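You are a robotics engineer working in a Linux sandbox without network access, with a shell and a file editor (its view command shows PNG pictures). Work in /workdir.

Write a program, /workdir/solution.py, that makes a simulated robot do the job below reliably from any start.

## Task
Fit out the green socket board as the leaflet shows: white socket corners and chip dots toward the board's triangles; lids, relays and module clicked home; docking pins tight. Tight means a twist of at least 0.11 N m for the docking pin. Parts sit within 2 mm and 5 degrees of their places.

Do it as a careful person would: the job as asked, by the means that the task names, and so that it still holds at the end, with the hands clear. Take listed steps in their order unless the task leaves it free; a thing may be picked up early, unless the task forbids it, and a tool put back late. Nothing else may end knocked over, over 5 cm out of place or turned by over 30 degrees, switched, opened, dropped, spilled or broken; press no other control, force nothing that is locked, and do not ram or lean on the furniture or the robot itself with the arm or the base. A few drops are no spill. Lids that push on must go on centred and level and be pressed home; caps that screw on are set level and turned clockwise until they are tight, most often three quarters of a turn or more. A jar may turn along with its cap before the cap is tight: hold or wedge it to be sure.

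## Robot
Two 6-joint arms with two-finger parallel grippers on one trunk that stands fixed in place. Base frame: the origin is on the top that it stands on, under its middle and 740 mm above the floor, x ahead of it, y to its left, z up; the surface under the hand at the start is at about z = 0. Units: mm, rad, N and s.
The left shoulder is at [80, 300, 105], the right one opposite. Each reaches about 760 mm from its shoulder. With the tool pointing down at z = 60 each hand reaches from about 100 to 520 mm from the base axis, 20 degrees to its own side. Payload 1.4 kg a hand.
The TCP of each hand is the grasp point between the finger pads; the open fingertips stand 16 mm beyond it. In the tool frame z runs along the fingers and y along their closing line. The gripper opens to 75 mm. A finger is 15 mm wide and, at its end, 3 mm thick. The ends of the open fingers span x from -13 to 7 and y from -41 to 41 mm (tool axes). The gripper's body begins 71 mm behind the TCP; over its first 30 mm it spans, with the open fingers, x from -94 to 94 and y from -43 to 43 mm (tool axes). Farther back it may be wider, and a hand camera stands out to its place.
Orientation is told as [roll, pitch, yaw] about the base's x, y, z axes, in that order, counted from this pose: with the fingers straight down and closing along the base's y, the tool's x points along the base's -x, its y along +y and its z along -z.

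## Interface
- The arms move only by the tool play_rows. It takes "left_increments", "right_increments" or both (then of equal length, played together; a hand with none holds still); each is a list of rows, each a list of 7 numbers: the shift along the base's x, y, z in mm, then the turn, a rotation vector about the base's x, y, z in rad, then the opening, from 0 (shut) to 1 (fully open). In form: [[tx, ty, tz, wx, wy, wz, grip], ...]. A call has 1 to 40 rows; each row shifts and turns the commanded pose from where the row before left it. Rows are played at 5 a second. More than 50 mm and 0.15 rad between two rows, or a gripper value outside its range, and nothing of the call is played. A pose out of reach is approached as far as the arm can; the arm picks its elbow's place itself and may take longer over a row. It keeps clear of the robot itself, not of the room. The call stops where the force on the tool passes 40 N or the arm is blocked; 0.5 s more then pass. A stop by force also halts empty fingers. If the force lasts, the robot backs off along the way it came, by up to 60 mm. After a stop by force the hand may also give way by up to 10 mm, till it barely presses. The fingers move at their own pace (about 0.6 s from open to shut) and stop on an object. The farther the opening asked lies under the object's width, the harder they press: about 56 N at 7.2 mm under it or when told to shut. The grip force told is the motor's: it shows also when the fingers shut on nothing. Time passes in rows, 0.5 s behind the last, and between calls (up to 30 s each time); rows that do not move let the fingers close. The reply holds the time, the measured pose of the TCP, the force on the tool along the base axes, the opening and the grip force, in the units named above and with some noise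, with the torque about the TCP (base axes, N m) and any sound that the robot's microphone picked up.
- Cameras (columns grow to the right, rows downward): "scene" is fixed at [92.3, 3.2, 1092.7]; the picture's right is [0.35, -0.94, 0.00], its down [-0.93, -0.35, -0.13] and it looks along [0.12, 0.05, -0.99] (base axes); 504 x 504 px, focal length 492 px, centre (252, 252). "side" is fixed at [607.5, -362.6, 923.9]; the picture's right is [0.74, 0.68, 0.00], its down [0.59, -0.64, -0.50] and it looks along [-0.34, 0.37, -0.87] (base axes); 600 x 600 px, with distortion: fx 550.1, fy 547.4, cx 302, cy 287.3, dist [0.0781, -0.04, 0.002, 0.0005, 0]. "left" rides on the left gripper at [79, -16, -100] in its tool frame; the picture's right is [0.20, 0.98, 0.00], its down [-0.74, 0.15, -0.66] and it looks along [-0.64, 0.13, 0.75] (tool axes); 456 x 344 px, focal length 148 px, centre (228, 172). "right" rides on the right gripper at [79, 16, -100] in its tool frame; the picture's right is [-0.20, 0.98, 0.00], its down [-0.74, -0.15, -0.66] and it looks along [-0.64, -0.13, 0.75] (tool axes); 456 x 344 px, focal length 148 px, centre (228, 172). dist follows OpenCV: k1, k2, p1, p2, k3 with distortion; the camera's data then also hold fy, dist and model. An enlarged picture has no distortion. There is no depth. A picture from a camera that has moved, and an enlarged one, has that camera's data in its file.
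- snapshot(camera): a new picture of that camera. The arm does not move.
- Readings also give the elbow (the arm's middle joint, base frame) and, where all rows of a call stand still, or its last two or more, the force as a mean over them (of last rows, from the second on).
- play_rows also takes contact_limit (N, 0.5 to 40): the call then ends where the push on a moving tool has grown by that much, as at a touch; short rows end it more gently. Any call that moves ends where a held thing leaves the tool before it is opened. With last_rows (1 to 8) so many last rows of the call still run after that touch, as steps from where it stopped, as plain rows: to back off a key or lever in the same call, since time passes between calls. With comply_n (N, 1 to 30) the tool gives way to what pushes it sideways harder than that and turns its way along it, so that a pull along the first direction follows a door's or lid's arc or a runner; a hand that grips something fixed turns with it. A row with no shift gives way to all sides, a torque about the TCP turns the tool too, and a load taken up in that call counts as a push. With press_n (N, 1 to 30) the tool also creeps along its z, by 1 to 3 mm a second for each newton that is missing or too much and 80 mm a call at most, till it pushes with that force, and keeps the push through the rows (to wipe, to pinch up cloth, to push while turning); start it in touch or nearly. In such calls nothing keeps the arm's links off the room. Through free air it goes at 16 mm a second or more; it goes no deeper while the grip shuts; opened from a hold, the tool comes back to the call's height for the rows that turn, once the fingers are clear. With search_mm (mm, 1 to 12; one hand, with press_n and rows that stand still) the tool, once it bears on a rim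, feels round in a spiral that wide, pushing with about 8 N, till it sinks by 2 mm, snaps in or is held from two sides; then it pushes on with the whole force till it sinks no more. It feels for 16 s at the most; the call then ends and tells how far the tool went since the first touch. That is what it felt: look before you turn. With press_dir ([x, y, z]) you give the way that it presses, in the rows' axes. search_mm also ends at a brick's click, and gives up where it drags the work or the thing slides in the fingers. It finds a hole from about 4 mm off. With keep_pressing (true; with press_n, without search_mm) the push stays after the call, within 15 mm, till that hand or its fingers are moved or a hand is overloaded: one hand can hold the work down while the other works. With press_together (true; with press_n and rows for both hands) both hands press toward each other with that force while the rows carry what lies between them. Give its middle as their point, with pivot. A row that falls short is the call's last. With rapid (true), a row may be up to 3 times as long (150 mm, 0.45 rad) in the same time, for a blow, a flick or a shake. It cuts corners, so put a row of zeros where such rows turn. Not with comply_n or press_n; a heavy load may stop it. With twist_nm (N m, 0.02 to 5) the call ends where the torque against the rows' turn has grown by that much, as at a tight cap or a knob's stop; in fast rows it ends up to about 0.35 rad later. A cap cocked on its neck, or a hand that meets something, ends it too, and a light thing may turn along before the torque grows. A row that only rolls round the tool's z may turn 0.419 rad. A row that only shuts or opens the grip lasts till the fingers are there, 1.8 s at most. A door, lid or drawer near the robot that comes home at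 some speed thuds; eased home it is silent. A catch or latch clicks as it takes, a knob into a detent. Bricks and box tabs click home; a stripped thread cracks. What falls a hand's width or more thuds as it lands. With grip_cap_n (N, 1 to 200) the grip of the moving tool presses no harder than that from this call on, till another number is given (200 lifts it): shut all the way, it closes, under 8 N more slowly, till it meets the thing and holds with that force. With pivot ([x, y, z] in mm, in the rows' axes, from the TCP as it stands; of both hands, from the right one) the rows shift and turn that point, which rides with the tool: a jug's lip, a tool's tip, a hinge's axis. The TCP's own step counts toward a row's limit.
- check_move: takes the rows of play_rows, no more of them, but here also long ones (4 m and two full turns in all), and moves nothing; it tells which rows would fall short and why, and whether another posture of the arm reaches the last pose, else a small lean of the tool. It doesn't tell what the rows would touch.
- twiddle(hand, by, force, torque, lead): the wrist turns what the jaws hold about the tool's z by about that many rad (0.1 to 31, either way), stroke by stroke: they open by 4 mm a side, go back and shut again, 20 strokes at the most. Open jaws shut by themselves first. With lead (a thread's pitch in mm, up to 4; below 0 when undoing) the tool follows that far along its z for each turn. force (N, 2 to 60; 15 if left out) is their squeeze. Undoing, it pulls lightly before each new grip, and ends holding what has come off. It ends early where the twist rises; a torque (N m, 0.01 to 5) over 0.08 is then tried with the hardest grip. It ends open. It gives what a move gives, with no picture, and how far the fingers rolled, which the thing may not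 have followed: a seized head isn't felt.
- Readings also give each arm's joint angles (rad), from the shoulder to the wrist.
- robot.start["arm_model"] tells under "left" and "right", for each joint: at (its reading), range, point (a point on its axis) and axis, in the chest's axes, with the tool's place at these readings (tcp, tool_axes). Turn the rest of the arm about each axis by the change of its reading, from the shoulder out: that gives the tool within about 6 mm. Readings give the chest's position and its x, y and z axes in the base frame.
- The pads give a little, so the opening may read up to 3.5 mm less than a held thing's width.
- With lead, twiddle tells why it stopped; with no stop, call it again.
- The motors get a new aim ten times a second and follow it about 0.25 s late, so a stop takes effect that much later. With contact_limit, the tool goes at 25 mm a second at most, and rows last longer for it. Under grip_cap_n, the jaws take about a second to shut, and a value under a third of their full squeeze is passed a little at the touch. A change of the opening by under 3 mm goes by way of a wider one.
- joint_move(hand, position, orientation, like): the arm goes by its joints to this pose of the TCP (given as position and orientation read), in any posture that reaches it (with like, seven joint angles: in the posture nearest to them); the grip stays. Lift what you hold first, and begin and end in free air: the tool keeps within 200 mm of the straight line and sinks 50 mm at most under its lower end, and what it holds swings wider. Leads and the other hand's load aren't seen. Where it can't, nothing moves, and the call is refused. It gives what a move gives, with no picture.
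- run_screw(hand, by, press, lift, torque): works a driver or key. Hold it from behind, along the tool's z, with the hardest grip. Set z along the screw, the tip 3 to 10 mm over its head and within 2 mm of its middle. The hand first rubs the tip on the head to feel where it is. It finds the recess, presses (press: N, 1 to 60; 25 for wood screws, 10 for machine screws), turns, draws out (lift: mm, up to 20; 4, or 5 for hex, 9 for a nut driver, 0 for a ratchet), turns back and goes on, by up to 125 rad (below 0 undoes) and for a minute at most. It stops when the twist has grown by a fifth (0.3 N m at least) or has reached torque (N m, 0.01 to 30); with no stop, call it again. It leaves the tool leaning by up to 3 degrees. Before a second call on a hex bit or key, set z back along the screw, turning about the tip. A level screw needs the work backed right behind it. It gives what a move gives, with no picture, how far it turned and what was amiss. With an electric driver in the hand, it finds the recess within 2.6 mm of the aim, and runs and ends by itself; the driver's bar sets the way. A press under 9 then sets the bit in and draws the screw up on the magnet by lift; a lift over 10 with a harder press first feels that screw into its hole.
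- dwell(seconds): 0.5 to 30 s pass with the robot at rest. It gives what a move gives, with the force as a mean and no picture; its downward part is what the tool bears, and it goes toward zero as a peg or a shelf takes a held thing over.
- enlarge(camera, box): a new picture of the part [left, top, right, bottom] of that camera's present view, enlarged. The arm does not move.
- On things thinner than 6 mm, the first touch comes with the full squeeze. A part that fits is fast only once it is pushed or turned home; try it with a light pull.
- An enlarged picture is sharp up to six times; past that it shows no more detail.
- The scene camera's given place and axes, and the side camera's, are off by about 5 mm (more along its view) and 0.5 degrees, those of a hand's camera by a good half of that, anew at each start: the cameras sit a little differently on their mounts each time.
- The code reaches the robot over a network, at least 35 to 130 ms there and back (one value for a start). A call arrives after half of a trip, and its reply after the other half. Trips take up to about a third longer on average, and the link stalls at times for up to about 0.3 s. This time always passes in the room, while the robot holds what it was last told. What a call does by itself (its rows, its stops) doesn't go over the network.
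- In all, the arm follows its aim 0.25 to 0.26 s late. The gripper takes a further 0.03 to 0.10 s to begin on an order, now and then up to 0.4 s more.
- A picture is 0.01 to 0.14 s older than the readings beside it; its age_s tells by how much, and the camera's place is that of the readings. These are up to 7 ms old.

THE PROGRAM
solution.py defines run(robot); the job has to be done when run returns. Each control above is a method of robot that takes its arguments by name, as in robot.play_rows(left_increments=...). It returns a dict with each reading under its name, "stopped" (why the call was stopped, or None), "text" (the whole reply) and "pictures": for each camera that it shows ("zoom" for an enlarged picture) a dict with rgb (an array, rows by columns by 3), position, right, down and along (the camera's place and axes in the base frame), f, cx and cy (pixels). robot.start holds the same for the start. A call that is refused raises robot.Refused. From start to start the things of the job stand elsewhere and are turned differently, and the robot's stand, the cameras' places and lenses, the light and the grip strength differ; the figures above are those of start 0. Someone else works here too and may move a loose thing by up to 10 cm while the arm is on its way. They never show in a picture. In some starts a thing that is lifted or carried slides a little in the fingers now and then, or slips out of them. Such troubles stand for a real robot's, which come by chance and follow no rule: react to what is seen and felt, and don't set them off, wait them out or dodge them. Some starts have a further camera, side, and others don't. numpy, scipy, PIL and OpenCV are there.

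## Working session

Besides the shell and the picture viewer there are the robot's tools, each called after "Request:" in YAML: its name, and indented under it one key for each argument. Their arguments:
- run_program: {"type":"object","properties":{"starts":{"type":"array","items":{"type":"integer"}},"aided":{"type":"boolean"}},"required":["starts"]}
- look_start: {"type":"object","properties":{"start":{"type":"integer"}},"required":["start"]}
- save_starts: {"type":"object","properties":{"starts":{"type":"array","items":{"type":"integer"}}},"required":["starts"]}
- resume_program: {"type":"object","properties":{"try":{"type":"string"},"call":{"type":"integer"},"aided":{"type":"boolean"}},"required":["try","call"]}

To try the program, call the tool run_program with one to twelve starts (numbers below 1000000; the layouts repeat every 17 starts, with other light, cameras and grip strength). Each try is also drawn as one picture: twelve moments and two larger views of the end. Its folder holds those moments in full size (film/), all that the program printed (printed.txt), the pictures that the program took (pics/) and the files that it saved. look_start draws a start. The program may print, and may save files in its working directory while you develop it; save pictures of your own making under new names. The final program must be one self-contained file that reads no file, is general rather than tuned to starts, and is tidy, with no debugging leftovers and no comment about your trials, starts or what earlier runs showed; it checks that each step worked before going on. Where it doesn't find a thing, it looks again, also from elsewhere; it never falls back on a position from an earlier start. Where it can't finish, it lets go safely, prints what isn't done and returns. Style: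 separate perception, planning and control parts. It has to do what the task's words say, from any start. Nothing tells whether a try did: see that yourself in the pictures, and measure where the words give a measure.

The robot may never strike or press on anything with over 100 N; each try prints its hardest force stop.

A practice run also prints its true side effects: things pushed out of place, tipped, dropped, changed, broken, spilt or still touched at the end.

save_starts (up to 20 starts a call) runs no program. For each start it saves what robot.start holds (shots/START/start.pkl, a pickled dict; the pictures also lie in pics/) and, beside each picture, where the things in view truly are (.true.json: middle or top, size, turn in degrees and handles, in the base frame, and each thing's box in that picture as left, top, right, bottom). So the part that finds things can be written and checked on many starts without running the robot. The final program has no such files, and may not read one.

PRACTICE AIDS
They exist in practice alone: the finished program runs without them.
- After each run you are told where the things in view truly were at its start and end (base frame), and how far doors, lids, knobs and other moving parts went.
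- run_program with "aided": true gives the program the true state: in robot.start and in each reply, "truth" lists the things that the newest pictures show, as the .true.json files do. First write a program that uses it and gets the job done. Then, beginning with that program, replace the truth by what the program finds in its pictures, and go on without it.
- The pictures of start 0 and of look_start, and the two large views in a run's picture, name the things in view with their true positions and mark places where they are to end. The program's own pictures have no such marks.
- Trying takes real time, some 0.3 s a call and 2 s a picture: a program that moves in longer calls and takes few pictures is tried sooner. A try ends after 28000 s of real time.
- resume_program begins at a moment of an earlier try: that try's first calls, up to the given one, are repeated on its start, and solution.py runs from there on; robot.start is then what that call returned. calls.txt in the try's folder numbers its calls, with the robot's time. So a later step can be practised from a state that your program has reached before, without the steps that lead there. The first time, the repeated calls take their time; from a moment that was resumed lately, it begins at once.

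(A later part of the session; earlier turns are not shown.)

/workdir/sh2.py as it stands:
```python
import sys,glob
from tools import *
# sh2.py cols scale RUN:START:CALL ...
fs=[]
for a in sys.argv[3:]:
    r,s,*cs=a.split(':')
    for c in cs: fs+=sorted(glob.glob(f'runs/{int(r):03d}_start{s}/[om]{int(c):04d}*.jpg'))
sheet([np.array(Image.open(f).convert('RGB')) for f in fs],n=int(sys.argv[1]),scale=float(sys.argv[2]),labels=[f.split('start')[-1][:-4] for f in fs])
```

```bash
cd /workdir && ./py sh2.py 3 0.8 041:79:982 041:79:1109 041:79:1237 2>&1 | tail -3; grep -v "_measure\|search_shape\|fit_board\|track_held\|refused\|allowed\|_sight\|stroke" runs/041_start79/trace.txt | awk '$1>=1338 && $1<=1400' | cut -c1-170 | grep -v "missing\|_look_at" | head; cat src/50_closeups.py; echo; for r in runs/04[01]_start*; do grep -A2 " pick " $r/trace.txt | grep -B1 "fit_resting" | grep -v "^--" | paste - - | awk '{k=$3; if ($3=="black"||$3=="orange"||$3=="heat"||$3=="docking") k=$3; sub(/\[.*/,"",k); for(i=1;i<=NF;i++) if($i=="fit_resting") print k, $(i+1)}'; done | sort -k1,1 -k2,2n | awk '{a[$1]=a[$1]" "$2} END{for(k in a) print k": "a[k]}'
```

```text
1363  choose black relay tries 9 failed 3
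1363  = choose (black relay[477 -105 16], black relay in K2, Acc(left w22 gap6 lean32 at[477 -105 0] c4.0))  
1363  pick black relay[477 -105 16] Acc(left w22 gap6 lean32 at[477 -105 0] c4.0)
1368     fit_resting 0.64 len 666 [3.7 -1.7 -0.3][0.4 0.0 3.4]
1368     recognise 0.65 len 664 (0, 0, 1)
1371     fit_resting 0.53 len 668 [-2.6 -0.5 -0.1][0.3 -0.2 2.1]
1371     recognise 0.54 len 668 (0, 0, 1)
1376   = take True F[5 -4 2] w21.2 
1379  = pick left  
1379  mount left black relay in K2 Acc(left w22 gap4 lean32 at[404 2 19] c1.8 mounts)


# ======================================================================
# Perception: close-ups from a hand's camera
# ======================================================================

def fit_resting(kind, place, view, camera, screens, reach):
    """A part that rests within `reach` mm of a pose. Its height is known better than its size in the picture tells."""
    doubt = spread([reach / 2, reach / 2, 0.2], [0.4 * DEG, 0.4 * DEG, 5 * DEG])
    return search_shape(kind.shape, place, doubt, view, camera, reach, screens, np.array([-5, 0, 5]) * DEG, 3)


def has_paint(kind, place, view, camera):
    """Whether a picture shows the part's colour where the part should be."""
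    middle = kind.core.corners.mean(0)
    points = transform(inverse(camera) @ place, middle + 0.65 * (surface_points(kind.core, 4) - middle))
    colours = cv2.remap(view.rgb, view.project(points)[None].astype(np.float32), None, cv2.INTER_LINEAR)
    paints = sort_tints(tint_of(np.log(colours + np.float32(4))))
    matches = paints[kind.paint]
    if kind is CHIP:
        matches |= paints["green"]
    elif kind.paint == "black":
        matches &= colours.max(2) < 0.75 * np.median(view.rgb.max(2))
    return matches.mean() > 0.3


def recognise(kind, middle, view, camera, screens, bench):
    """A part that rests in any way near this point, or None."""
    pixel = np.linalg.norm(middle - camera[:3, 3]) / view.focal[0]
    table = TableMap(view.reduced(min(1.0, pixel / 0.55)), camera, screens)
    finder = PartFinder(table, bench)
    seen = finder.explain(kind, table.cells(at_height(circle(2 * kind.radius + 12, *middle[:2]), middle[2])), finder.free())
    return seen and fit_resting(kind, seen.fit.pose, view, camera, screens + bench.screens(), 4)


def squared(kind, hold):
    """A part's pose in the tool's frame as shut fingers leave it: centred between them and flat against them."""
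    closing = hold[1, :3]
    if kind is PIN:
        axis = unit(closing * [1, 1, 0])
    else:
        axis = np.array(nearest_axis(closing), float)
    axes = rotation(np.cross(hold[:3, :3] @ axis, EY)) @ hold[:3, :3]
    return pose(transform(hold, kind.middle) * [1, 0, 1] - axes @ kind.middle, axes)


def fit_held(kind, hold, tool, view, camera, screens, reach):
    """A part between the fingers, within `reach` mm of this pose in the tool's frame.

    With no reach it is taken not to have slid: a small part, whose range and tilt show badly, keeps them.
    """
    guess, keeps = tool @ squared(kind, hold), not reach and (kind is CHIP or kind.range_error > 0)
    doubt = spread([2.0, 0.5, 2.0], [1 * DEG, (0.7 if keeps or kind is CHIP else 4) * DEG, 1 * DEG], tool[:3, :3])
    if reach:
        return search_shape(kind.shape, guess, doubt, view, camera, reach, screens)
    if keeps:
        sight = np.append(unit(transform(guess, kind.middle) - camera[:3, 3]), np.zeros(3))
        doubt = np.linalg.inv(np.linalg.inv(doubt) + np.outer(sight, sight) / 0.15 ** 2)
    return fit_shape(kind.shape, guess, doubt, [(view, camera)], screens, tool @ hold)


def track_held(kind, hold, tool, view, camera, screens, known):
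    """A part between the fingers. A hold that is `known` stands, unless the picture clearly shows the part elsewhere."""
    fit = partial(fit_held, kind, hold, tool, view, camera, screens)
    found = fit(5)
    if found.support < 0.45:
        found = best_supported([found, fit(12)])
    if not known:
        return found
    kept = fit(0)
    moves = transform(found.pose, kind.core.corners) - transform(kept.pose, kind.core.corners)
    across = np.linalg.norm(np.cross(moves, unit(kept.pose[:3, 3] - camera[:3, 3])), axis=1).mean()
    return found if found.support > kept.support + 0.04 and (across > 1.0 or kept.support < 0.4) else kept


def misfits(kind):
    """Poses, over its seat, of a part that has not gone in: on the rim, with one edge in, or stuck halfway."""
    tilt = kind.plug / np.ptp(kind.core.corners[:, 0])
    tilts = SIDES if kind is CHIP else [*SIDES, (0, 0)]
    return [pose(EZ * kind.plug)] + [pose(EZ * kind.plug / 2, rotation(np.array([x, y, 0]) * tilt)) for x, y in tilts]


def fit_seated(kind, place, view, camera, screens):
    """A part that was let go on a seat: flat in it, unless the picture speaks for a misfit."""
    sights = [(view, camera)]
    flat = fit_shape(kind.shape, place, spread([0.7, 0.7, 0.3], [0.5 * DEG, 0.5 * DEG, 2 * DEG]), sights, screens)
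    doubt = spread([1.2, 1.2, 0.3], [0.7 * DEG, 0.7 * DEG, 2 * DEG])
    faulty = best_supported(fit_shape(kind.shape, place @ misfit, doubt, sights, screens) for misfit in misfits(kind))
    if flat.support > max(0.5, faulty.support - (0.15 if kind is CHIP else 0.07)):
        return flat
    doubt = spread([4, 4, 0.3], [0.7 * DEG, 0.7 * DEG, 5 * DEG])
    astray = best_supported(search_shape(kind.shape, place @ misfit, doubt, view, camera, 7, screens, np.array([-6, 0, 6]) * DEG)
                            for misfit in misfits(kind))
    return astray if astray.support > max(flat.support, faulty.support) + 0.07 else best_supported([flat, faulty])


def fit_board(board, view, camera, screens, reach):
    """The board, within `reach` mm of a pose, in a picture that shows a piece of it."""
    doubt = spread([2.0, 2.0, 1.0], [0.3 * DEG, 0.3 * DEG, 1 * DEG])
    if not reach:
        return fit_shape(BOARD_SHAPE, board, doubt, [(view, camera)], screens)
    return search_shape(BOARD_SHAPE, board, doubt, view, camera, reach, screens)

orange:  0.04 0.48 0.54 0.54 0.56 0.56 0.56 0.58 0.59 0.60 0.60 0.61 0.61 0.61 0.61 0.61 0.61 0.62 0.62 0.62 0.63 0.63 0.63 0.63 0.63 0.63 0.64 0.64 0.64 0.64 0.64 0.65 0.65 0.66
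{'right:  0.67 0.77
heat:  0.04 0.38 0.59 0.60 0.61 0.62 0.62 0.62 0.62 0.62 0.62 0.63 0.63 0.64 0.65 0.65 0.65 0.65 0.65 0.65 0.65 0.66 0.66 0.66 0.66 0.67 0.67 0.67 0.67 0.67 0.68 0.68 0.69 0.69 0.69 0.69 0.69 0.71 0.71 0.72 0.73 0.74 0.75
socket:  0.08 0.62 0.64 0.65 0.65 0.66 0.66 0.67 0.67 0.67 0.67 0.68 0.68 0.68 0.68 0.68 0.69 0.69 0.69 0.69 0.69 0.69 0.69 0.70 0.70 0.70 0.71 0.71 0.72 0.72 0.72 0.72 0.73 0.73 0.73 0.73 0.73 0.74 0.74 0.75
docking:  0.15 0.34 0.50 0.59 0.60 0.60 0.60 0.60 0.60 0.60 0.61 0.62 0.62 0.62 0.62 0.62 0.62 0.63 0.63 0.64 0.64 0.64 0.64 0.64 0.65 0.66 0.66 0.66 0.66 0.67 0.68 0.68 0.68 0.69 0.70 0.70 0.70 0.71 0.71 0.71 0.72 0.73
lid:  0.04 0.12 0.66 0.66 0.67 0.67 0.68 0.68 0.68 0.69 0.69 0.69 0.70 0.71 0.71 0.72 0.72 0.72 0.74 0.74 0.74 0.75 0.75 0.75 0.76 0.76 0.76 0.77 0.77 0.78 0.78 0.78 0.78 0.79 0.80 0.80 0.80
module:  0.28 0.52 0.54 0.55 0.60 0.61 0.63 0.65 0.65 0.65 0.67 0.67 0.68 0.69 0.72 0.75 0.78
chip:  0.53 0.54 0.57 0.62 0.62 0.63 0.63 0.64 0.64 0.65 0.65 0.67 0.67 0.68 0.68 0.68 0.69 0.69 0.69 0.70 0.70 0.70 0.71 0.72 0.73 0.73 0.74 0.75 0.76 0.76 0.77 0.77 0.77 0.79 0.80 0.82
black:  0.02 0.18 0.26 0.36 0.41 0.41 0.41 0.41 0.42 0.44 0.45 0.47 0.48 0.48 0.49 0.50 0.52 0.52 0.52 0.53 0.53 0.54 0.54 0.54 0.54 0.55 0.55 0.55 0.56 0.57 0.57 0.57 0.57 0.57 0.58 0.58 0.58 0.59 0.60 0.60 0.61 0.61 0.61 0.62 0.62 0.64 0.64 0.65 0.66 0.67 0.68 0.69 0.71 0.77 0.80
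941:  0.61
1072:  0.63
1213:  0.67
```

View /tmp/s.png

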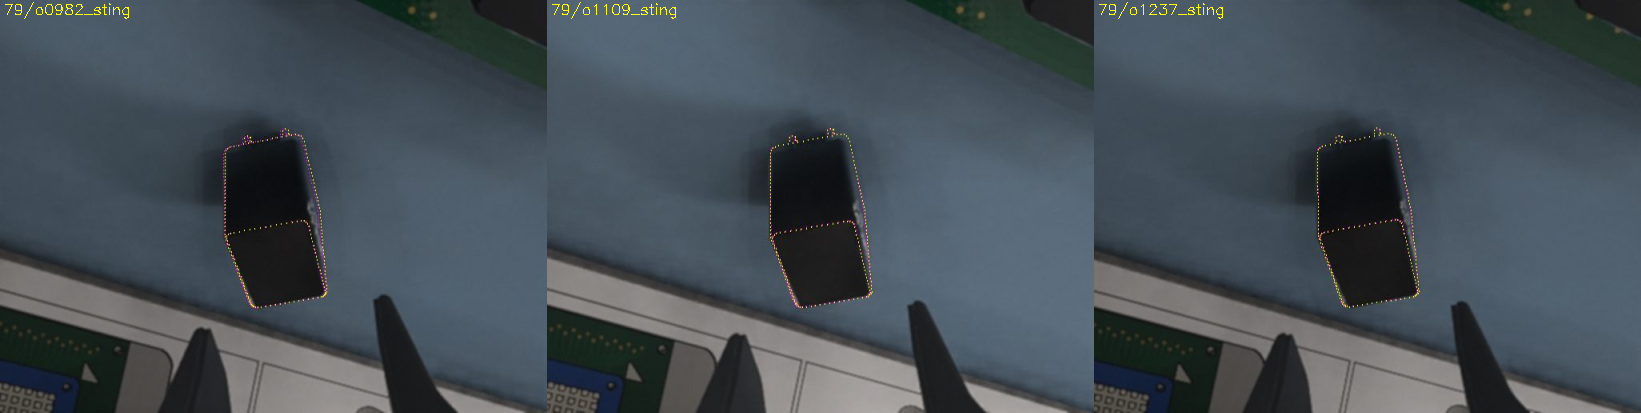

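```bash
cd /workdir && for r in runs/03[2-9]_start* runs/04[01]_start*; do [ -f $r/trace.txt ] && grep -A3 " pick " $r/trace.txt | awk -v r=$r '/ pick /{k=$3" "$4} /fit_resting/{ if ($3<0.47) {s=$0; getline; print r, k, s, "|", $0}}'; done | cut -c1-200
```

```text
runs/032_start33 docking pin[276  346     fit_resting 0.41 len 623 [-3.3 -2.5 -0.0][0.0 -0.1 -1.9] |  346     recognise 0.38 len 621 (1, 0, 0)
runs/032_start38 black relay[385 1139     fit_resting 0.25 len 498 [10.0 8.7 0.0][-0.1 0.1 -4.8] | 1139     recognise 0.58 len 558 (0, 0, 1)
runs/032_start38 black relay[372 1150     fit_resting 0.45 len 580 [6.4 5.4 -0.1][-0.5 -0.1 0.9] | --
runs/032_start45 chip[343 7  635     fit_resting 0.46 len 743 [-1.1 0.7 -0.0][0.2 0.2 -6.0] |  635     recognise 0.60 len 1176 (0, 0, 1)
runs/032_start45 heat sink[395 1351     fit_resting 0.02 len 4049 [2.2 -10.0 0.0][0.0 0.0 0.2] | 1351     recognise 0.03 len 3353 (0, 0, 1)
runs/032_start46 socket[393 134  378     fit_resting 0.09 len 1525 [13.5 7.1 0.0][-0.1 0.0 1.5] |  378     recognise 0.13 len 857 (0, 0, -1)
runs/037_start25 black relay[126  647      fit_resting 0.04 len 588 [8.3 -7.3 0.0][0.0 0.0 -1.5] |  647      recognise 0.24 len 664 (0, 0, 1)
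runs/037_start25 black relay[90  902     fit_resting 0.43 len 565 [-7.2 8.6 0.1][-0.2 -0.0 -5.8] |  902     recognise 0.25 len 498 (0, 1, 0)
runs/037_start25 black relay[83  911      fit_resting 0.34 len 485 [-3.2 1.3 -0.0][0.0 0.0 -4.9] |  911      recognise 0.56 len 544 (0, 0, 1)
runs/037_start25 black relay[93  948     fit_resting 0.32 len 547 [-2.6 7.4 -0.0][-0.1 0.0 5.3] |  948     recognise 0.58 len 534 (0, 0, 1)
runs/037_start25 black relay[94 1444     fit_resting 0.33 len 532 [-6.7 9.4 0.0][0.0 -0.1 1.5] | 1444     recognise 0.58 len 521 (0, 0, 1)
runs/037_start25 black relay[403 1474     fit_resting 0.03 len 308 [4.2 0.9 0.0][0.0 -0.0 -1.4] | 1474     recognise 0.28 len 606 (0, 0, 1)
runs/037_start25 black relay[94 1624     fit_resting 0.30 len 542 [-4.0 8.5 0.0][-0.0 -0.0 1.7] | 1624     recognise 0.51 len 612 (0, 0, 1)
runs/037_start25 black relay[405 1654     fit_resting 0.36 len 587 [11.2 8.4 0.0][0.0 0.0 0.9] | 1654     recognise 0.30 len 624 (0, 0, 1)
runs/037_start25 black relay[94 2148     fit_resting 0.34 len 528 [-6.8 9.2 0.0][-0.0 -0.1 1.3] | 2148     recognise 0.55 len 521 (0, 0, 1)
runs/037_start25 black relay[93 2343     fit_resting 0.33 len 542 [-5.2 8.6 -0.0][-0.1 -0.0 5.7] | 2343     recognise 0.57 len 528 (0, 0, 1)
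runs/037_start25 black relay[405 2373     fit_resting 0.25 len 371 [10.0 8.7 0.0][0.0 0.0 1.8] | 2373     recognise 0.31 len 420 (0, 0, 1)
runs/037_start25 black relay[94 2523     fit_resting 0.33 len 529 [-7.1 7.9 0.0][0.0 -0.0 1.1] | 2523     recognise 0.45 len 528 (0, 0, 1)
runs/037_start25 black relay[94 2668     fit_resting 0.29 len 544 [-6.5 3.0 -0.0][0.2 -0.1 2.3] | 2668     recognise 0.56 len 607 (0, 0, 1)
runs/037_start25 black relay[91 2814     fit_resting 0.45 len 511 [-9.3 7.5 -0.1][0.1 -0.0 2.0] | 2814     recognise 0.34 len 984 (0, 0, -1)
runs/037_start25 black relay[107 3135     fit_resting 0.28 len 603 [-9.9 -1.9 0.0][0.0 0.0 0.5] | 3135     recognise 0.23 len 595 (1, 0, 0)
runs/037_start25 black relay[402 3330     fit_resting 0.35 len 486 [13.1 10.2 -0.2][0.7 0.1 1.3] | 3330     recognise 0.29 len 633 (0, 0, 1)
runs/037_start25 black relay[94 3504     fit_resting 0.43 len 643 [-3.8 4.5 0.2][-0.3 -0.3 4.1] | 3504     recognise 0.32 len 485 (0, 1, 0)
runs/037_start25 black relay[94 3661     fit_resting 0.30 len 528 [-6.8 9.1 0.0][-0.1 -0.0 0.5] | 3661     recognise 0.55 len 534 (0, 0, 1)
runs/037_start42 black relay[125  938     fit_resting 0.43 len 657 [-9.8 2.7 0.1][-0.1 -0.2 -0.1] |  938     recognise 0.43 len 657 (0, 0, 1)
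runs/037_start42 black relay[124 1329     fit_resting 0.43 len 639 [-9.6 1.7 0.1][0.1 -0.2 -0.4] | 1329     recognise 0.43 len 617 (0, 0, 1)
runs/037_start42 black relay[115 1453      fit_resting 0.43 len 676 [-5.0 -0.6 0.0][0.0 -0.1 0.2] | 1453      recognise 0.67 len 809 (0, 1, 0)
runs/039_start42 black relay[132  305     fit_resting 0.14 len 586 [10.7 9.6 0.0][-0.0 -0.0 0.7] |  305     recognise 0.40 len 370 (0, 0, 1)
runs/039_start59 black relay[427  143     fit_resting 0.18 len 648 [-1.8 -15.9 0.0][-0.0 0.1 10.6] |  143     recognise 0.38 len 495 (0, 0, 1)
runs/040_start42 black relay[225  536     fit_resting 0.36 len 571 [3.3 -4.2 -0.0][0.1 -0.1 -1.0] |  536     recognise 0.62 len 562 (0, 1, 0)
runs/040_start51 lid[466 369 1392     fit_resting 0.04 len 1226 [13.0 2.9 0.0][0.0 -0.0 -0.6] | 1392     recognise 0.06 len 1651 (0, 0, 1)
runs/040_start62 docking pin[248  223     fit_resting 0.15 len 513 [-5.3 18.4 0.0][-0.0 0.0 -4.4] |  223     recognise 0.28 len 449 (1, 0, 0)
runs/040_start62 docking pin[176  250     fit_resting 0.34 len 535 [-7.4 -1.7 -0.0][0.0 0.1 3.0] |  250     recognise 0.56 len 493 (1, 0, 0)
runs/040_start63 heat sink[195  704     fit_resting 0.04 len 4409 [10.7 -12.0 0.0][0.0 0.0 0.5] |  704     recognise 0.03 len 3212 (0, 0, 1)
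runs/040_start76 black relay[139  197     fit_resting 0.44 len 656 [-8.9 2.5 0.1][-0.1 -0.0 -0.4] |  197     recognise 0.44 len 656 (0, 0, 1)
runs/040_start76 black relay[229  551     fit_resting 0.26 len 801 [3.7 -16.6 -0.1][0.2 -0.0 -5.5] |  551     recognise 0.66 len 702 (0, 1, 0)
runs/041_start64 module[224 -0 1276     fit_resting 0.28 len 517 [-3.4 5.2 0.0][-0.1 0.0 0.1] | 1276     recognise 0.72 len 641 (0, 1, 0)
runs/041_start65 black relay[461  849     fit_resting 0.18 len 504 [17.7 -3.4 0.0][0.1 0.1 -4.6] |  849     recognise 0.31 len 594 (0, 0, 1)
runs/041_start66 socket[138 231  440     fit_resting 0.08 len 1463 [-0.7 12.6 0.0][0.0 -0.1 2.0] |  440     recognise 0.14 len 1198 (0, 0, 1)
runs/041_start67 orange relay[124  801     fit_resting 0.04 len 443 [4.4 -10.1 0.0][0.0 0.0 0.3] |  801     recognise 0.03 len 405 (0, 0, 1)
runs/041_start67 black relay[237  917     fit_resting 0.45 len 684 [-0.8 -0.9 -0.2][-0.3 -0.1 2.0] |  917     recognise 0.47 len 683 (0, 0, 1)
runs/041_start79 lid[452 244  642     fit_resting 0.12 len 1398 [-3.8 -8.4 -0.0][0.0 -0.0 5.8] |  642     recognise 0.19 len 1531 (0, 0, 1)
runs/041_start79 black relay[477  982     fit_resting 0.41 len 636 [0.7 0.4 0.0][-0.4 0.2 -0.9] |  982     recognise 0.41 len 636 (0, 0, 1)
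runs/041_start79 black relay[477 1109     fit_resting 0.41 len 636 [0.7 0.3 0.0][-0.1 0.4 -1.1] | 1109     recognise 0.43 len 636 (0, 0, 1)
runs/041_start79 black relay[477 1237     fit_resting 0.41 len 637 [0.6 0.3 0.0][-0.1 0.3 -1.5] | 1237     recognise 0.42 len 637 (0, 0, 1)
runs/041_start80 heat sink[266  676     fit_resting 0.38 len 4607 [-5.5 2.1 -0.0][0.7 -0.3 -0.0] |  676     recognise 0.64 len 3893 (0, 0, 1)
runs/041_start93 black relay[462  916     fit_resting 0.02 len 583 [7.6 2.9 0.0][-0.0 0.0 1.8] |  916     recognise 0.03 len 506 (0, 0, 1)
runs/041_start93 black relay[221 1145     fit_resting 0.41 len 573 [2.6 -5.5 0.0][0.2 -0.1 -1.6] | 1145     recognise 0.66 len 565 (0, 1, 0)
runs/041_start93 black relay[220 1199     fit_resting 0.42 len 711 [11.9 -5.3 -0.0][0.2 0.2 -0.2] | 1199     recognise 0.54 len 744 (0, 0, 1)
```

```bash
cd /workdir && F='_measure\|search_shape\|fit_board\|_sight\|stroke'; grep -v "$F" runs/041_start64/trace.txt | awk '($1>=615 && $1<=700) || ($1>=1185 && $1<=1300)' | cut -c1-170 | awk '/refused|allowed/{n++; if(n<=0) print; next} {if(n) print "   ("n" guard)"; n=0; print}'; echo ------; grep -v "$F" runs/041_start93/trace.txt | awk '($1>=985 && $1<=1260)' | cut -c1-170 | awk '/refused|allowed/{n++; next} {if(n) print "   ("n" guard)"; n=0; print}'
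```

```text
 618  choose chip tries 12 failed 0
 618  = choose (chip[282 -91 23], chip on site 1, Acc(left w31 gap6 lean8 at[282 -91 21] c2.6))  
 618  pick chip[282 -91 23] Acc(left w31 gap6 lean8 at[282 -91 21] c2.6)
 623     fit_resting 0.77 len 1188 [1.9 -1.8 -0.3][0.8 -0.0 0.3]
 626   = take True F[-3 4 0] w30.0 
 629     track_held 0.79 len 1251 [0.1 0.4 2.3][-0.2 -1.6 -0.7]
 629  = pick left  
   (16 guard)
 645  SETBACK the chip cannot get to its seat as it is held
 645 PRINT Setback: the chip cannot get to its seat as it is held.
 645 attempt chip tries 12 failed 1
 647  set_down left Acc(left w31 gap6 lean0 at[227 45 5] c0.0)
 650     track_held 0.82 len 1236 [-0.0 0.0 0.1][-0.1 -0.1 -0.1]
 655  STATE 655 t 800.9 real 1099 cpu 64
 666  choose chip tries 11 failed 1
 666  = choose (chip[227 45 7], chip on site 1, Acc(left w31 gap6 lean12 at[227 45 5] c2.2))  
 666  pick chip[227 45 7] Acc(left w31 gap6 lean12 at[227 45 5] c2.2)
 671     fit_resting 0.53 len 1256 [-0.6 2.4 -0.0][-0.0 -0.6 0.1]
 671     recognise 0.70 len 1113 (0, 0, 1)
 674     fit_resting 0.71 len 1213 [-0.4 -1.0 -0.1][0.0 0.3 -0.4]
 681   = take True F[-1 2 5] w29.8 
 684     track_held 0.69 len 1259 [0.4 -0.1 -1.5][0.2 1.1 1.1]
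 684  = pick left  
 684  mount left chip on site 1 Acc(left w31 gap6 lean8 at[335 136 32] c0.2 mounts)
 688   _insert left chip on site 1 [334.7 135.6 29.2] [334.0 136.2 68.9]
 689      track_held 0.69 len 1014 [-0.1 0.1 0.1][-0.5 -0.4 -0.6]
 691      track_held 0.68 len 1011 [0.0 0.0 0.1][0.0 -0.0 0.1]
 693      track_held 0.69 len 1009 [-0.1 0.0 0.1][0.0 0.2 -0.3]
 695      track_held 0.62 len 664 [0.3 -0.0 0.1][0.1 -0.1 1.2]
 697    = _slide_home True re 0.0 F[-2 2 -0] w29.8 
 697   RELEASE F[-2 2 -0] w29.8
1191   = take True F[1 1 3] w15.1 
1194     track_held 0.78 len 517 [-0.6 -2.0 2.1][-0.8 -0.2 1.0]
1196  = hand_over right  
1196  mount right black relay in K2 Acc(right w16 gap6 lean24 at[405 128 19] c0.3 mounts)
1200   _insert right black relay in K2 [404.7 128.4 18.8] [404.4 125.8 82.9]
1201      track_held 0.77 len 411 [-0.1 -0.0 0.0][0.2 0.3 -0.2]
1203      track_held 0.79 len 407 [0.1 -0.0 -0.0][-0.2 -0.8 -0.4]
1205      track_held 0.75 len 403 [-0.0 -0.0 -0.0][-0.1 0.1 -0.0]
1207      track_held 0.80 len 402 [0.0 0.0 0.0][0.1 0.1 -0.1]
1209      track_held 0.79 len 403 [-0.0 -0.0 -0.0][-0.1 0.1 0.0]
1211      track_held 0.85 len 328 [0.0 0.0 0.1][0.2 -0.2 -0.1]
1212      !!  {'heard': 'snap'}
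1215    = press None F[2 2 13] w15.2 
1215    = _click_home True re 3.2 F[2 2 13] w15.2 
1216   RELEASE F[-6 -7 4] w15.2
1219 attempt module tries 14 failed 0
1222  STATE 1222 t 1356.7 real 2083 cpu 129
1233  choose module tries 13 failed 0
1233  = choose (module[602 -176 6](0, 1, 0), module in the ID slot, Acc(right w30 gap6 lean48 at[612 -187 6] c23.2))  cpu 12s
1233  pick module[602 -176 6](0, 1, 0) Acc(right w30 gap6 lean48 at[612 -187 6] c23.2)
1238     fit_resting 0.78 len 448 [3.8 -0.7 0.1][-0.0 -0.3 0.3]
1238     recognise 0.78 len 448 (0, 1, 0)
1241     fit_resting 0.82 len 443 [-0.8 0.1 0.2][-0.0 -0.1 -0.3]
1241     recognise 0.82 len 444 (0, 1, 0)
1244   = take True F[2 0 2] w28.5 
1247     track_held 0.80 len 415 [-0.2 -0.6 0.5][0.5 0.5 0.2]
1247  = pick right  
1247  SETBACK the module cannot get to its seat as it is held
1247 PRINT Setback: the module cannot get to its seat as it is held.
1247 attempt module tries 13 failed 1
1249  set_down right Acc(right w30 gap6 lean0 at[224 -15 14] c0.0)
1254     track_held 0.81 len 414 [-0.3 -0.0 -0.0][0.4 -0.0 -0.4]
1260  STATE 1260 t 1433.3 real 2267 cpu 228
1271  choose module tries 12 failed 1
1271  = choose (module[224 -0 14](1, 0, 0), module in the ID slot, Acc(left w12 gap6 lean43 at[224 -15 14] c13.7))  cpu 53s
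1271  pick module[224 -0 14](1, 0, 0) Acc(left w12 gap6 lean43 at[224 -15 14] c13.7)
1276     fit_resting 0.28 len 517 [-3.4 5.2 0.0][-0.1 0.0 0.1]
1276     recognise 0.72 len 641 (0, 1, 0)
1278  choose module tries 12 failed 1
1278  = choose (module[219 -1 6](0, 1, 0), module in the ID slot, Acc(left w26 gap6 lean1 at[219 -16 6] c11.5))  
1278  pick module[219 -1 6](0, 1, 0) Acc(left w26 gap6 lean1 at[219 -16 6] c11.5)
1283     fit_resting 0.67 len 657 [-0.4 -1.3 -0.2][-0.0 -0.3 0.8]
1283     recognise 0.66 len 660 (0, 1, 0)
1288   = take True F[-1 1 1] w24.7 
1291     track_held 0.73 len 652 [0.2 0.3 0.1][-0.5 -0.3 -0.3]
1291  = pick left  
------
 987      fit_resting 0.66 len 912 [-1.7 -1.2 -0.1][0.1 0.2 0.6]
 987      recognise 0.66 len 913 (0, 1, 0)
   (1 guard)
 991      fit_resting 0.66 len 917 [0.1 -0.2 -0.1][0.1 0.2 -0.3]
 991      recognise 0.65 len 918 (0, 1, 0)
   (1 guard)
1000    dragged [109.3 -359.3 30.8] F[1 4 9] w0.0
1003  = drag_out True  
1003  reconsider black relay
1003   _look_at [130.2 -380.5 7.9]
1007   found black relay[125 -373 8](0, 1, 0) | missing [] spare 0
1007 = attempt None  cpu 11s
1007 attempt black relay tries 11 failed 0
1009  STATE 1009 t 1171.6 real 1673 cpu 96
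1020  choose black relay tries 10 failed 0
   (33 guard)
1057  = choose (black relay[125 -373 8](0, 1, 0), black relay in K2, Acc(right w31 gap6 lean24 at[140 -372 8] c21.9))  cpu 20s
1057  pick black relay[125 -373 8](0, 1, 0) Acc(right w31 gap6 lean24 at[140 -372 8] c21.9)
1062     !!  {'right hand out of reach, approached as far as the arm can': "row 14 (row 14: the arm would meet the robot's body; short by 5.0 mm and 0.017 rad)"}
1064     fit_resting 0.67 len 739 [0.5 1.3 -0.0][0.4 -0.1 0.1]
1064     recognise 0.66 len 731 (0, 1, 0)
   (1 guard)
1067  choose black relay tries 10 failed 0
   (33 guard)
1103  = choose (black relay[125 -372 8](0, 1, 0), black relay in K2, Acc(right w31 gap6 lean32 at[141 -371 8] c22.7))  cpu 21s
1103  pick black relay[125 -372 8](0, 1, 0) Acc(right w31 gap6 lean32 at[141 -371 8] c22.7)
1106     !!  {'right hand out of reach, approached as far as the arm can': "row 13 (row 13: the arm would meet the robot's body; short by 4.0 mm and 0.0 rad)"}
1108     fit_resting 0.77 len 599 [0.0 -0.3 -0.0][-0.1 -0.2 -0.1]
1108     recognise 0.77 len 600 (0, 1, 0)
   (1 guard)
1113   = take True F[0 0 0] w30.0 
1116     track_held 0.80 len 686 [-0.3 -0.4 2.8][-1.2 2.4 0.2]
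1116  = pick right  
1116  SETBACK the black relay cannot get to its seat as it is held
1116 PRINT Setback: the black relay cannot get to its seat as it is held.
1116 attempt black relay tries 10 failed 1
1118  set_down right Acc(right w31 gap6 lean0 at[221 15 12] c0.0)
1122     track_held 0.73 len 668 [-0.4 0.0 0.5][0.3 0.6 0.1]
1129  STATE 1129 t 1297.8 real 1894 cpu 183
1140  choose black relay tries 9 failed 1
1140  = choose (black relay[221 -0 13](0, 1, 0), black relay in K2, Acc(right w22 gap6 lean34 at[221 15 12] c12.2))  cpu 4s
1140  pick black relay[221 -0 13](0, 1, 0) Acc(right w22 gap6 lean34 at[221 15 12] c12.2)
1145     fit_resting 0.41 len 573 [2.6 -5.5 0.0][0.2 -0.1 -1.6]
1145     recognise 0.66 len 565 (0, 1, 0)
1147  choose black relay tries 9 failed 1
1147  = choose (black relay[226 -1 7](0, 1, 0), black relay in K2, Acc(right w22 gap6 lean8 at[226 14 8] c12.2))  cpu 5s
1147  pick black relay[226 -1 7](0, 1, 0) Acc(right w22 gap6 lean8 at[226 14 8] c12.2)
1152     fit_resting 0.65 len 699 [-0.6 -0.1 -0.3][0.1 -0.7 -0.1]
1152     recognise 0.56 len 737 (0, 0, 1)
1156   = take True F[1 3 2] w21.2 
1159     track_held 0.74 len 637 [0.1 -0.0 2.5][0.1 0.1 -0.1]
1159  = pick right  
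   (6 guard)
1165  SETBACK the black relay cannot get to its seat as it is held
1165 PRINT Setback: the black relay cannot get to its seat as it is held.
1165 attempt black relay tries 9 failed 2
1167  set_down right Acc(right w22 gap6 lean0 at[243 10 13] c0.0)
1170     track_held 0.69 len 625 [-0.0 -0.0 -0.0][-0.2 0.3 -0.2]
1176  STATE 1176 t 1351.7 real 1964 cpu 196
1187  choose black relay tries 8 failed 2
1187  = choose (black relay[230 3 11](0, 1, 0), black relay in K2, Acc(left w22 gap6 lean0 at[243 10 13] c12.2))  cpu 5s
1187  pick black relay[230 3 11](0, 1, 0) Acc(left w22 gap6 lean0 at[243 10 13] c12.2)
1192     fit_resting 0.48 len 703 [-1.6 -1.3 -0.2][0.5 -0.4 1.3]
1192     recognise 0.56 len 764 (0, 0, 1)
1194  choose black relay tries 8 failed 2
1194  = choose (black relay[220 -4 16], black relay in K2, Acc(right w16 gap6 lean7 at[220 -4 0] c0.6))  
1194  pick black relay[220 -4 16] Acc(right w16 gap6 lean7 at[220 -4 0] c0.6)
1199     fit_resting 0.42 len 711 [11.9 -5.3 -0.0][0.2 0.2 -0.2]
1199     recognise 0.54 len 744 (0, 0, 1)
1201  choose black relay tries 8 failed 2
1201  = choose (black relay[229 -8 16], black relay in K2, Acc(right w16 gap6 lean8 at[229 -8 0] c0.6))  
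1201  pick black relay[229 -8 16] Acc(right w16 gap6 lean8 at[229 -8 0] c0.6)
1206     fit_resting 0.47 len 712 [-12.2 4.9 -0.1][-0.4 0.4 0.4]
1206     recognise 0.51 len 751 (0, 0, 1)
1208 attempt black relay tries 8 failed 2
1210  STATE 1210 t 1395.6 real 2013 cpu 203
1219  GONE black relay[217 -3 16]
1219  found black relay[230 2 8](0, 1, 0) | missing [] spare 0
1219  choose black relay tries 7 failed 2
1219  = choose (black relay[230 2 8](0, 1, 0), black relay in K2, Acc(left w22 gap6 lean0 at[243 10 8] c11.9))  cpu 5s
1219  pick black relay[230 2 8](0, 1, 0) Acc(left w22 gap6 lean0 at[243 10 8] c11.9)
1224     fit_resting 0.61 len 676 [0.0 0.4 -0.1][0.6 -0.4 0.4]
1224     recognise 0.53 len 750 (0, 0, 1)
1227   = take True F[1 0 1] w20.7 
1230     track_held 0.76 len 699 [-1.1 -0.7 -0.1][0.1 -0.1 -0.1]
1230  = pick left  
   (1 guard)
1231  hand_over left Handover(w16 c10.5)
1234     track_held 0.76 len 690 [0.0 0.0 0.0][-0.1 -0.0 0.1]
1246   = take True F[-1 -3 -0] w15.1 
1249     track_held 0.73 len 537 [0.4 -2.5 2.5][0.4 -0.0 -0.2]
1251  = hand_over right  
1251  mount right black relay in K2 Acc(right w16 gap6 lean24 at[408 -40 19] c0.0 mounts)
1255   _insert right black relay in K2 [407.8 -39.9 18.8] [407.6 -41.5 82.9]
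1256      track_held 0.67 len 418 [-0.1 0.0 -0.0][-0.1 -0.3 0.2]
1258      track_held 0.70 len 420 [0.0 -0.0 -0.0][-0.2 0.1 -0.3]
1260      track_held 0.68 len 419 [-0.0 0.0 0.0][0.1 -0.0 0.3]
```

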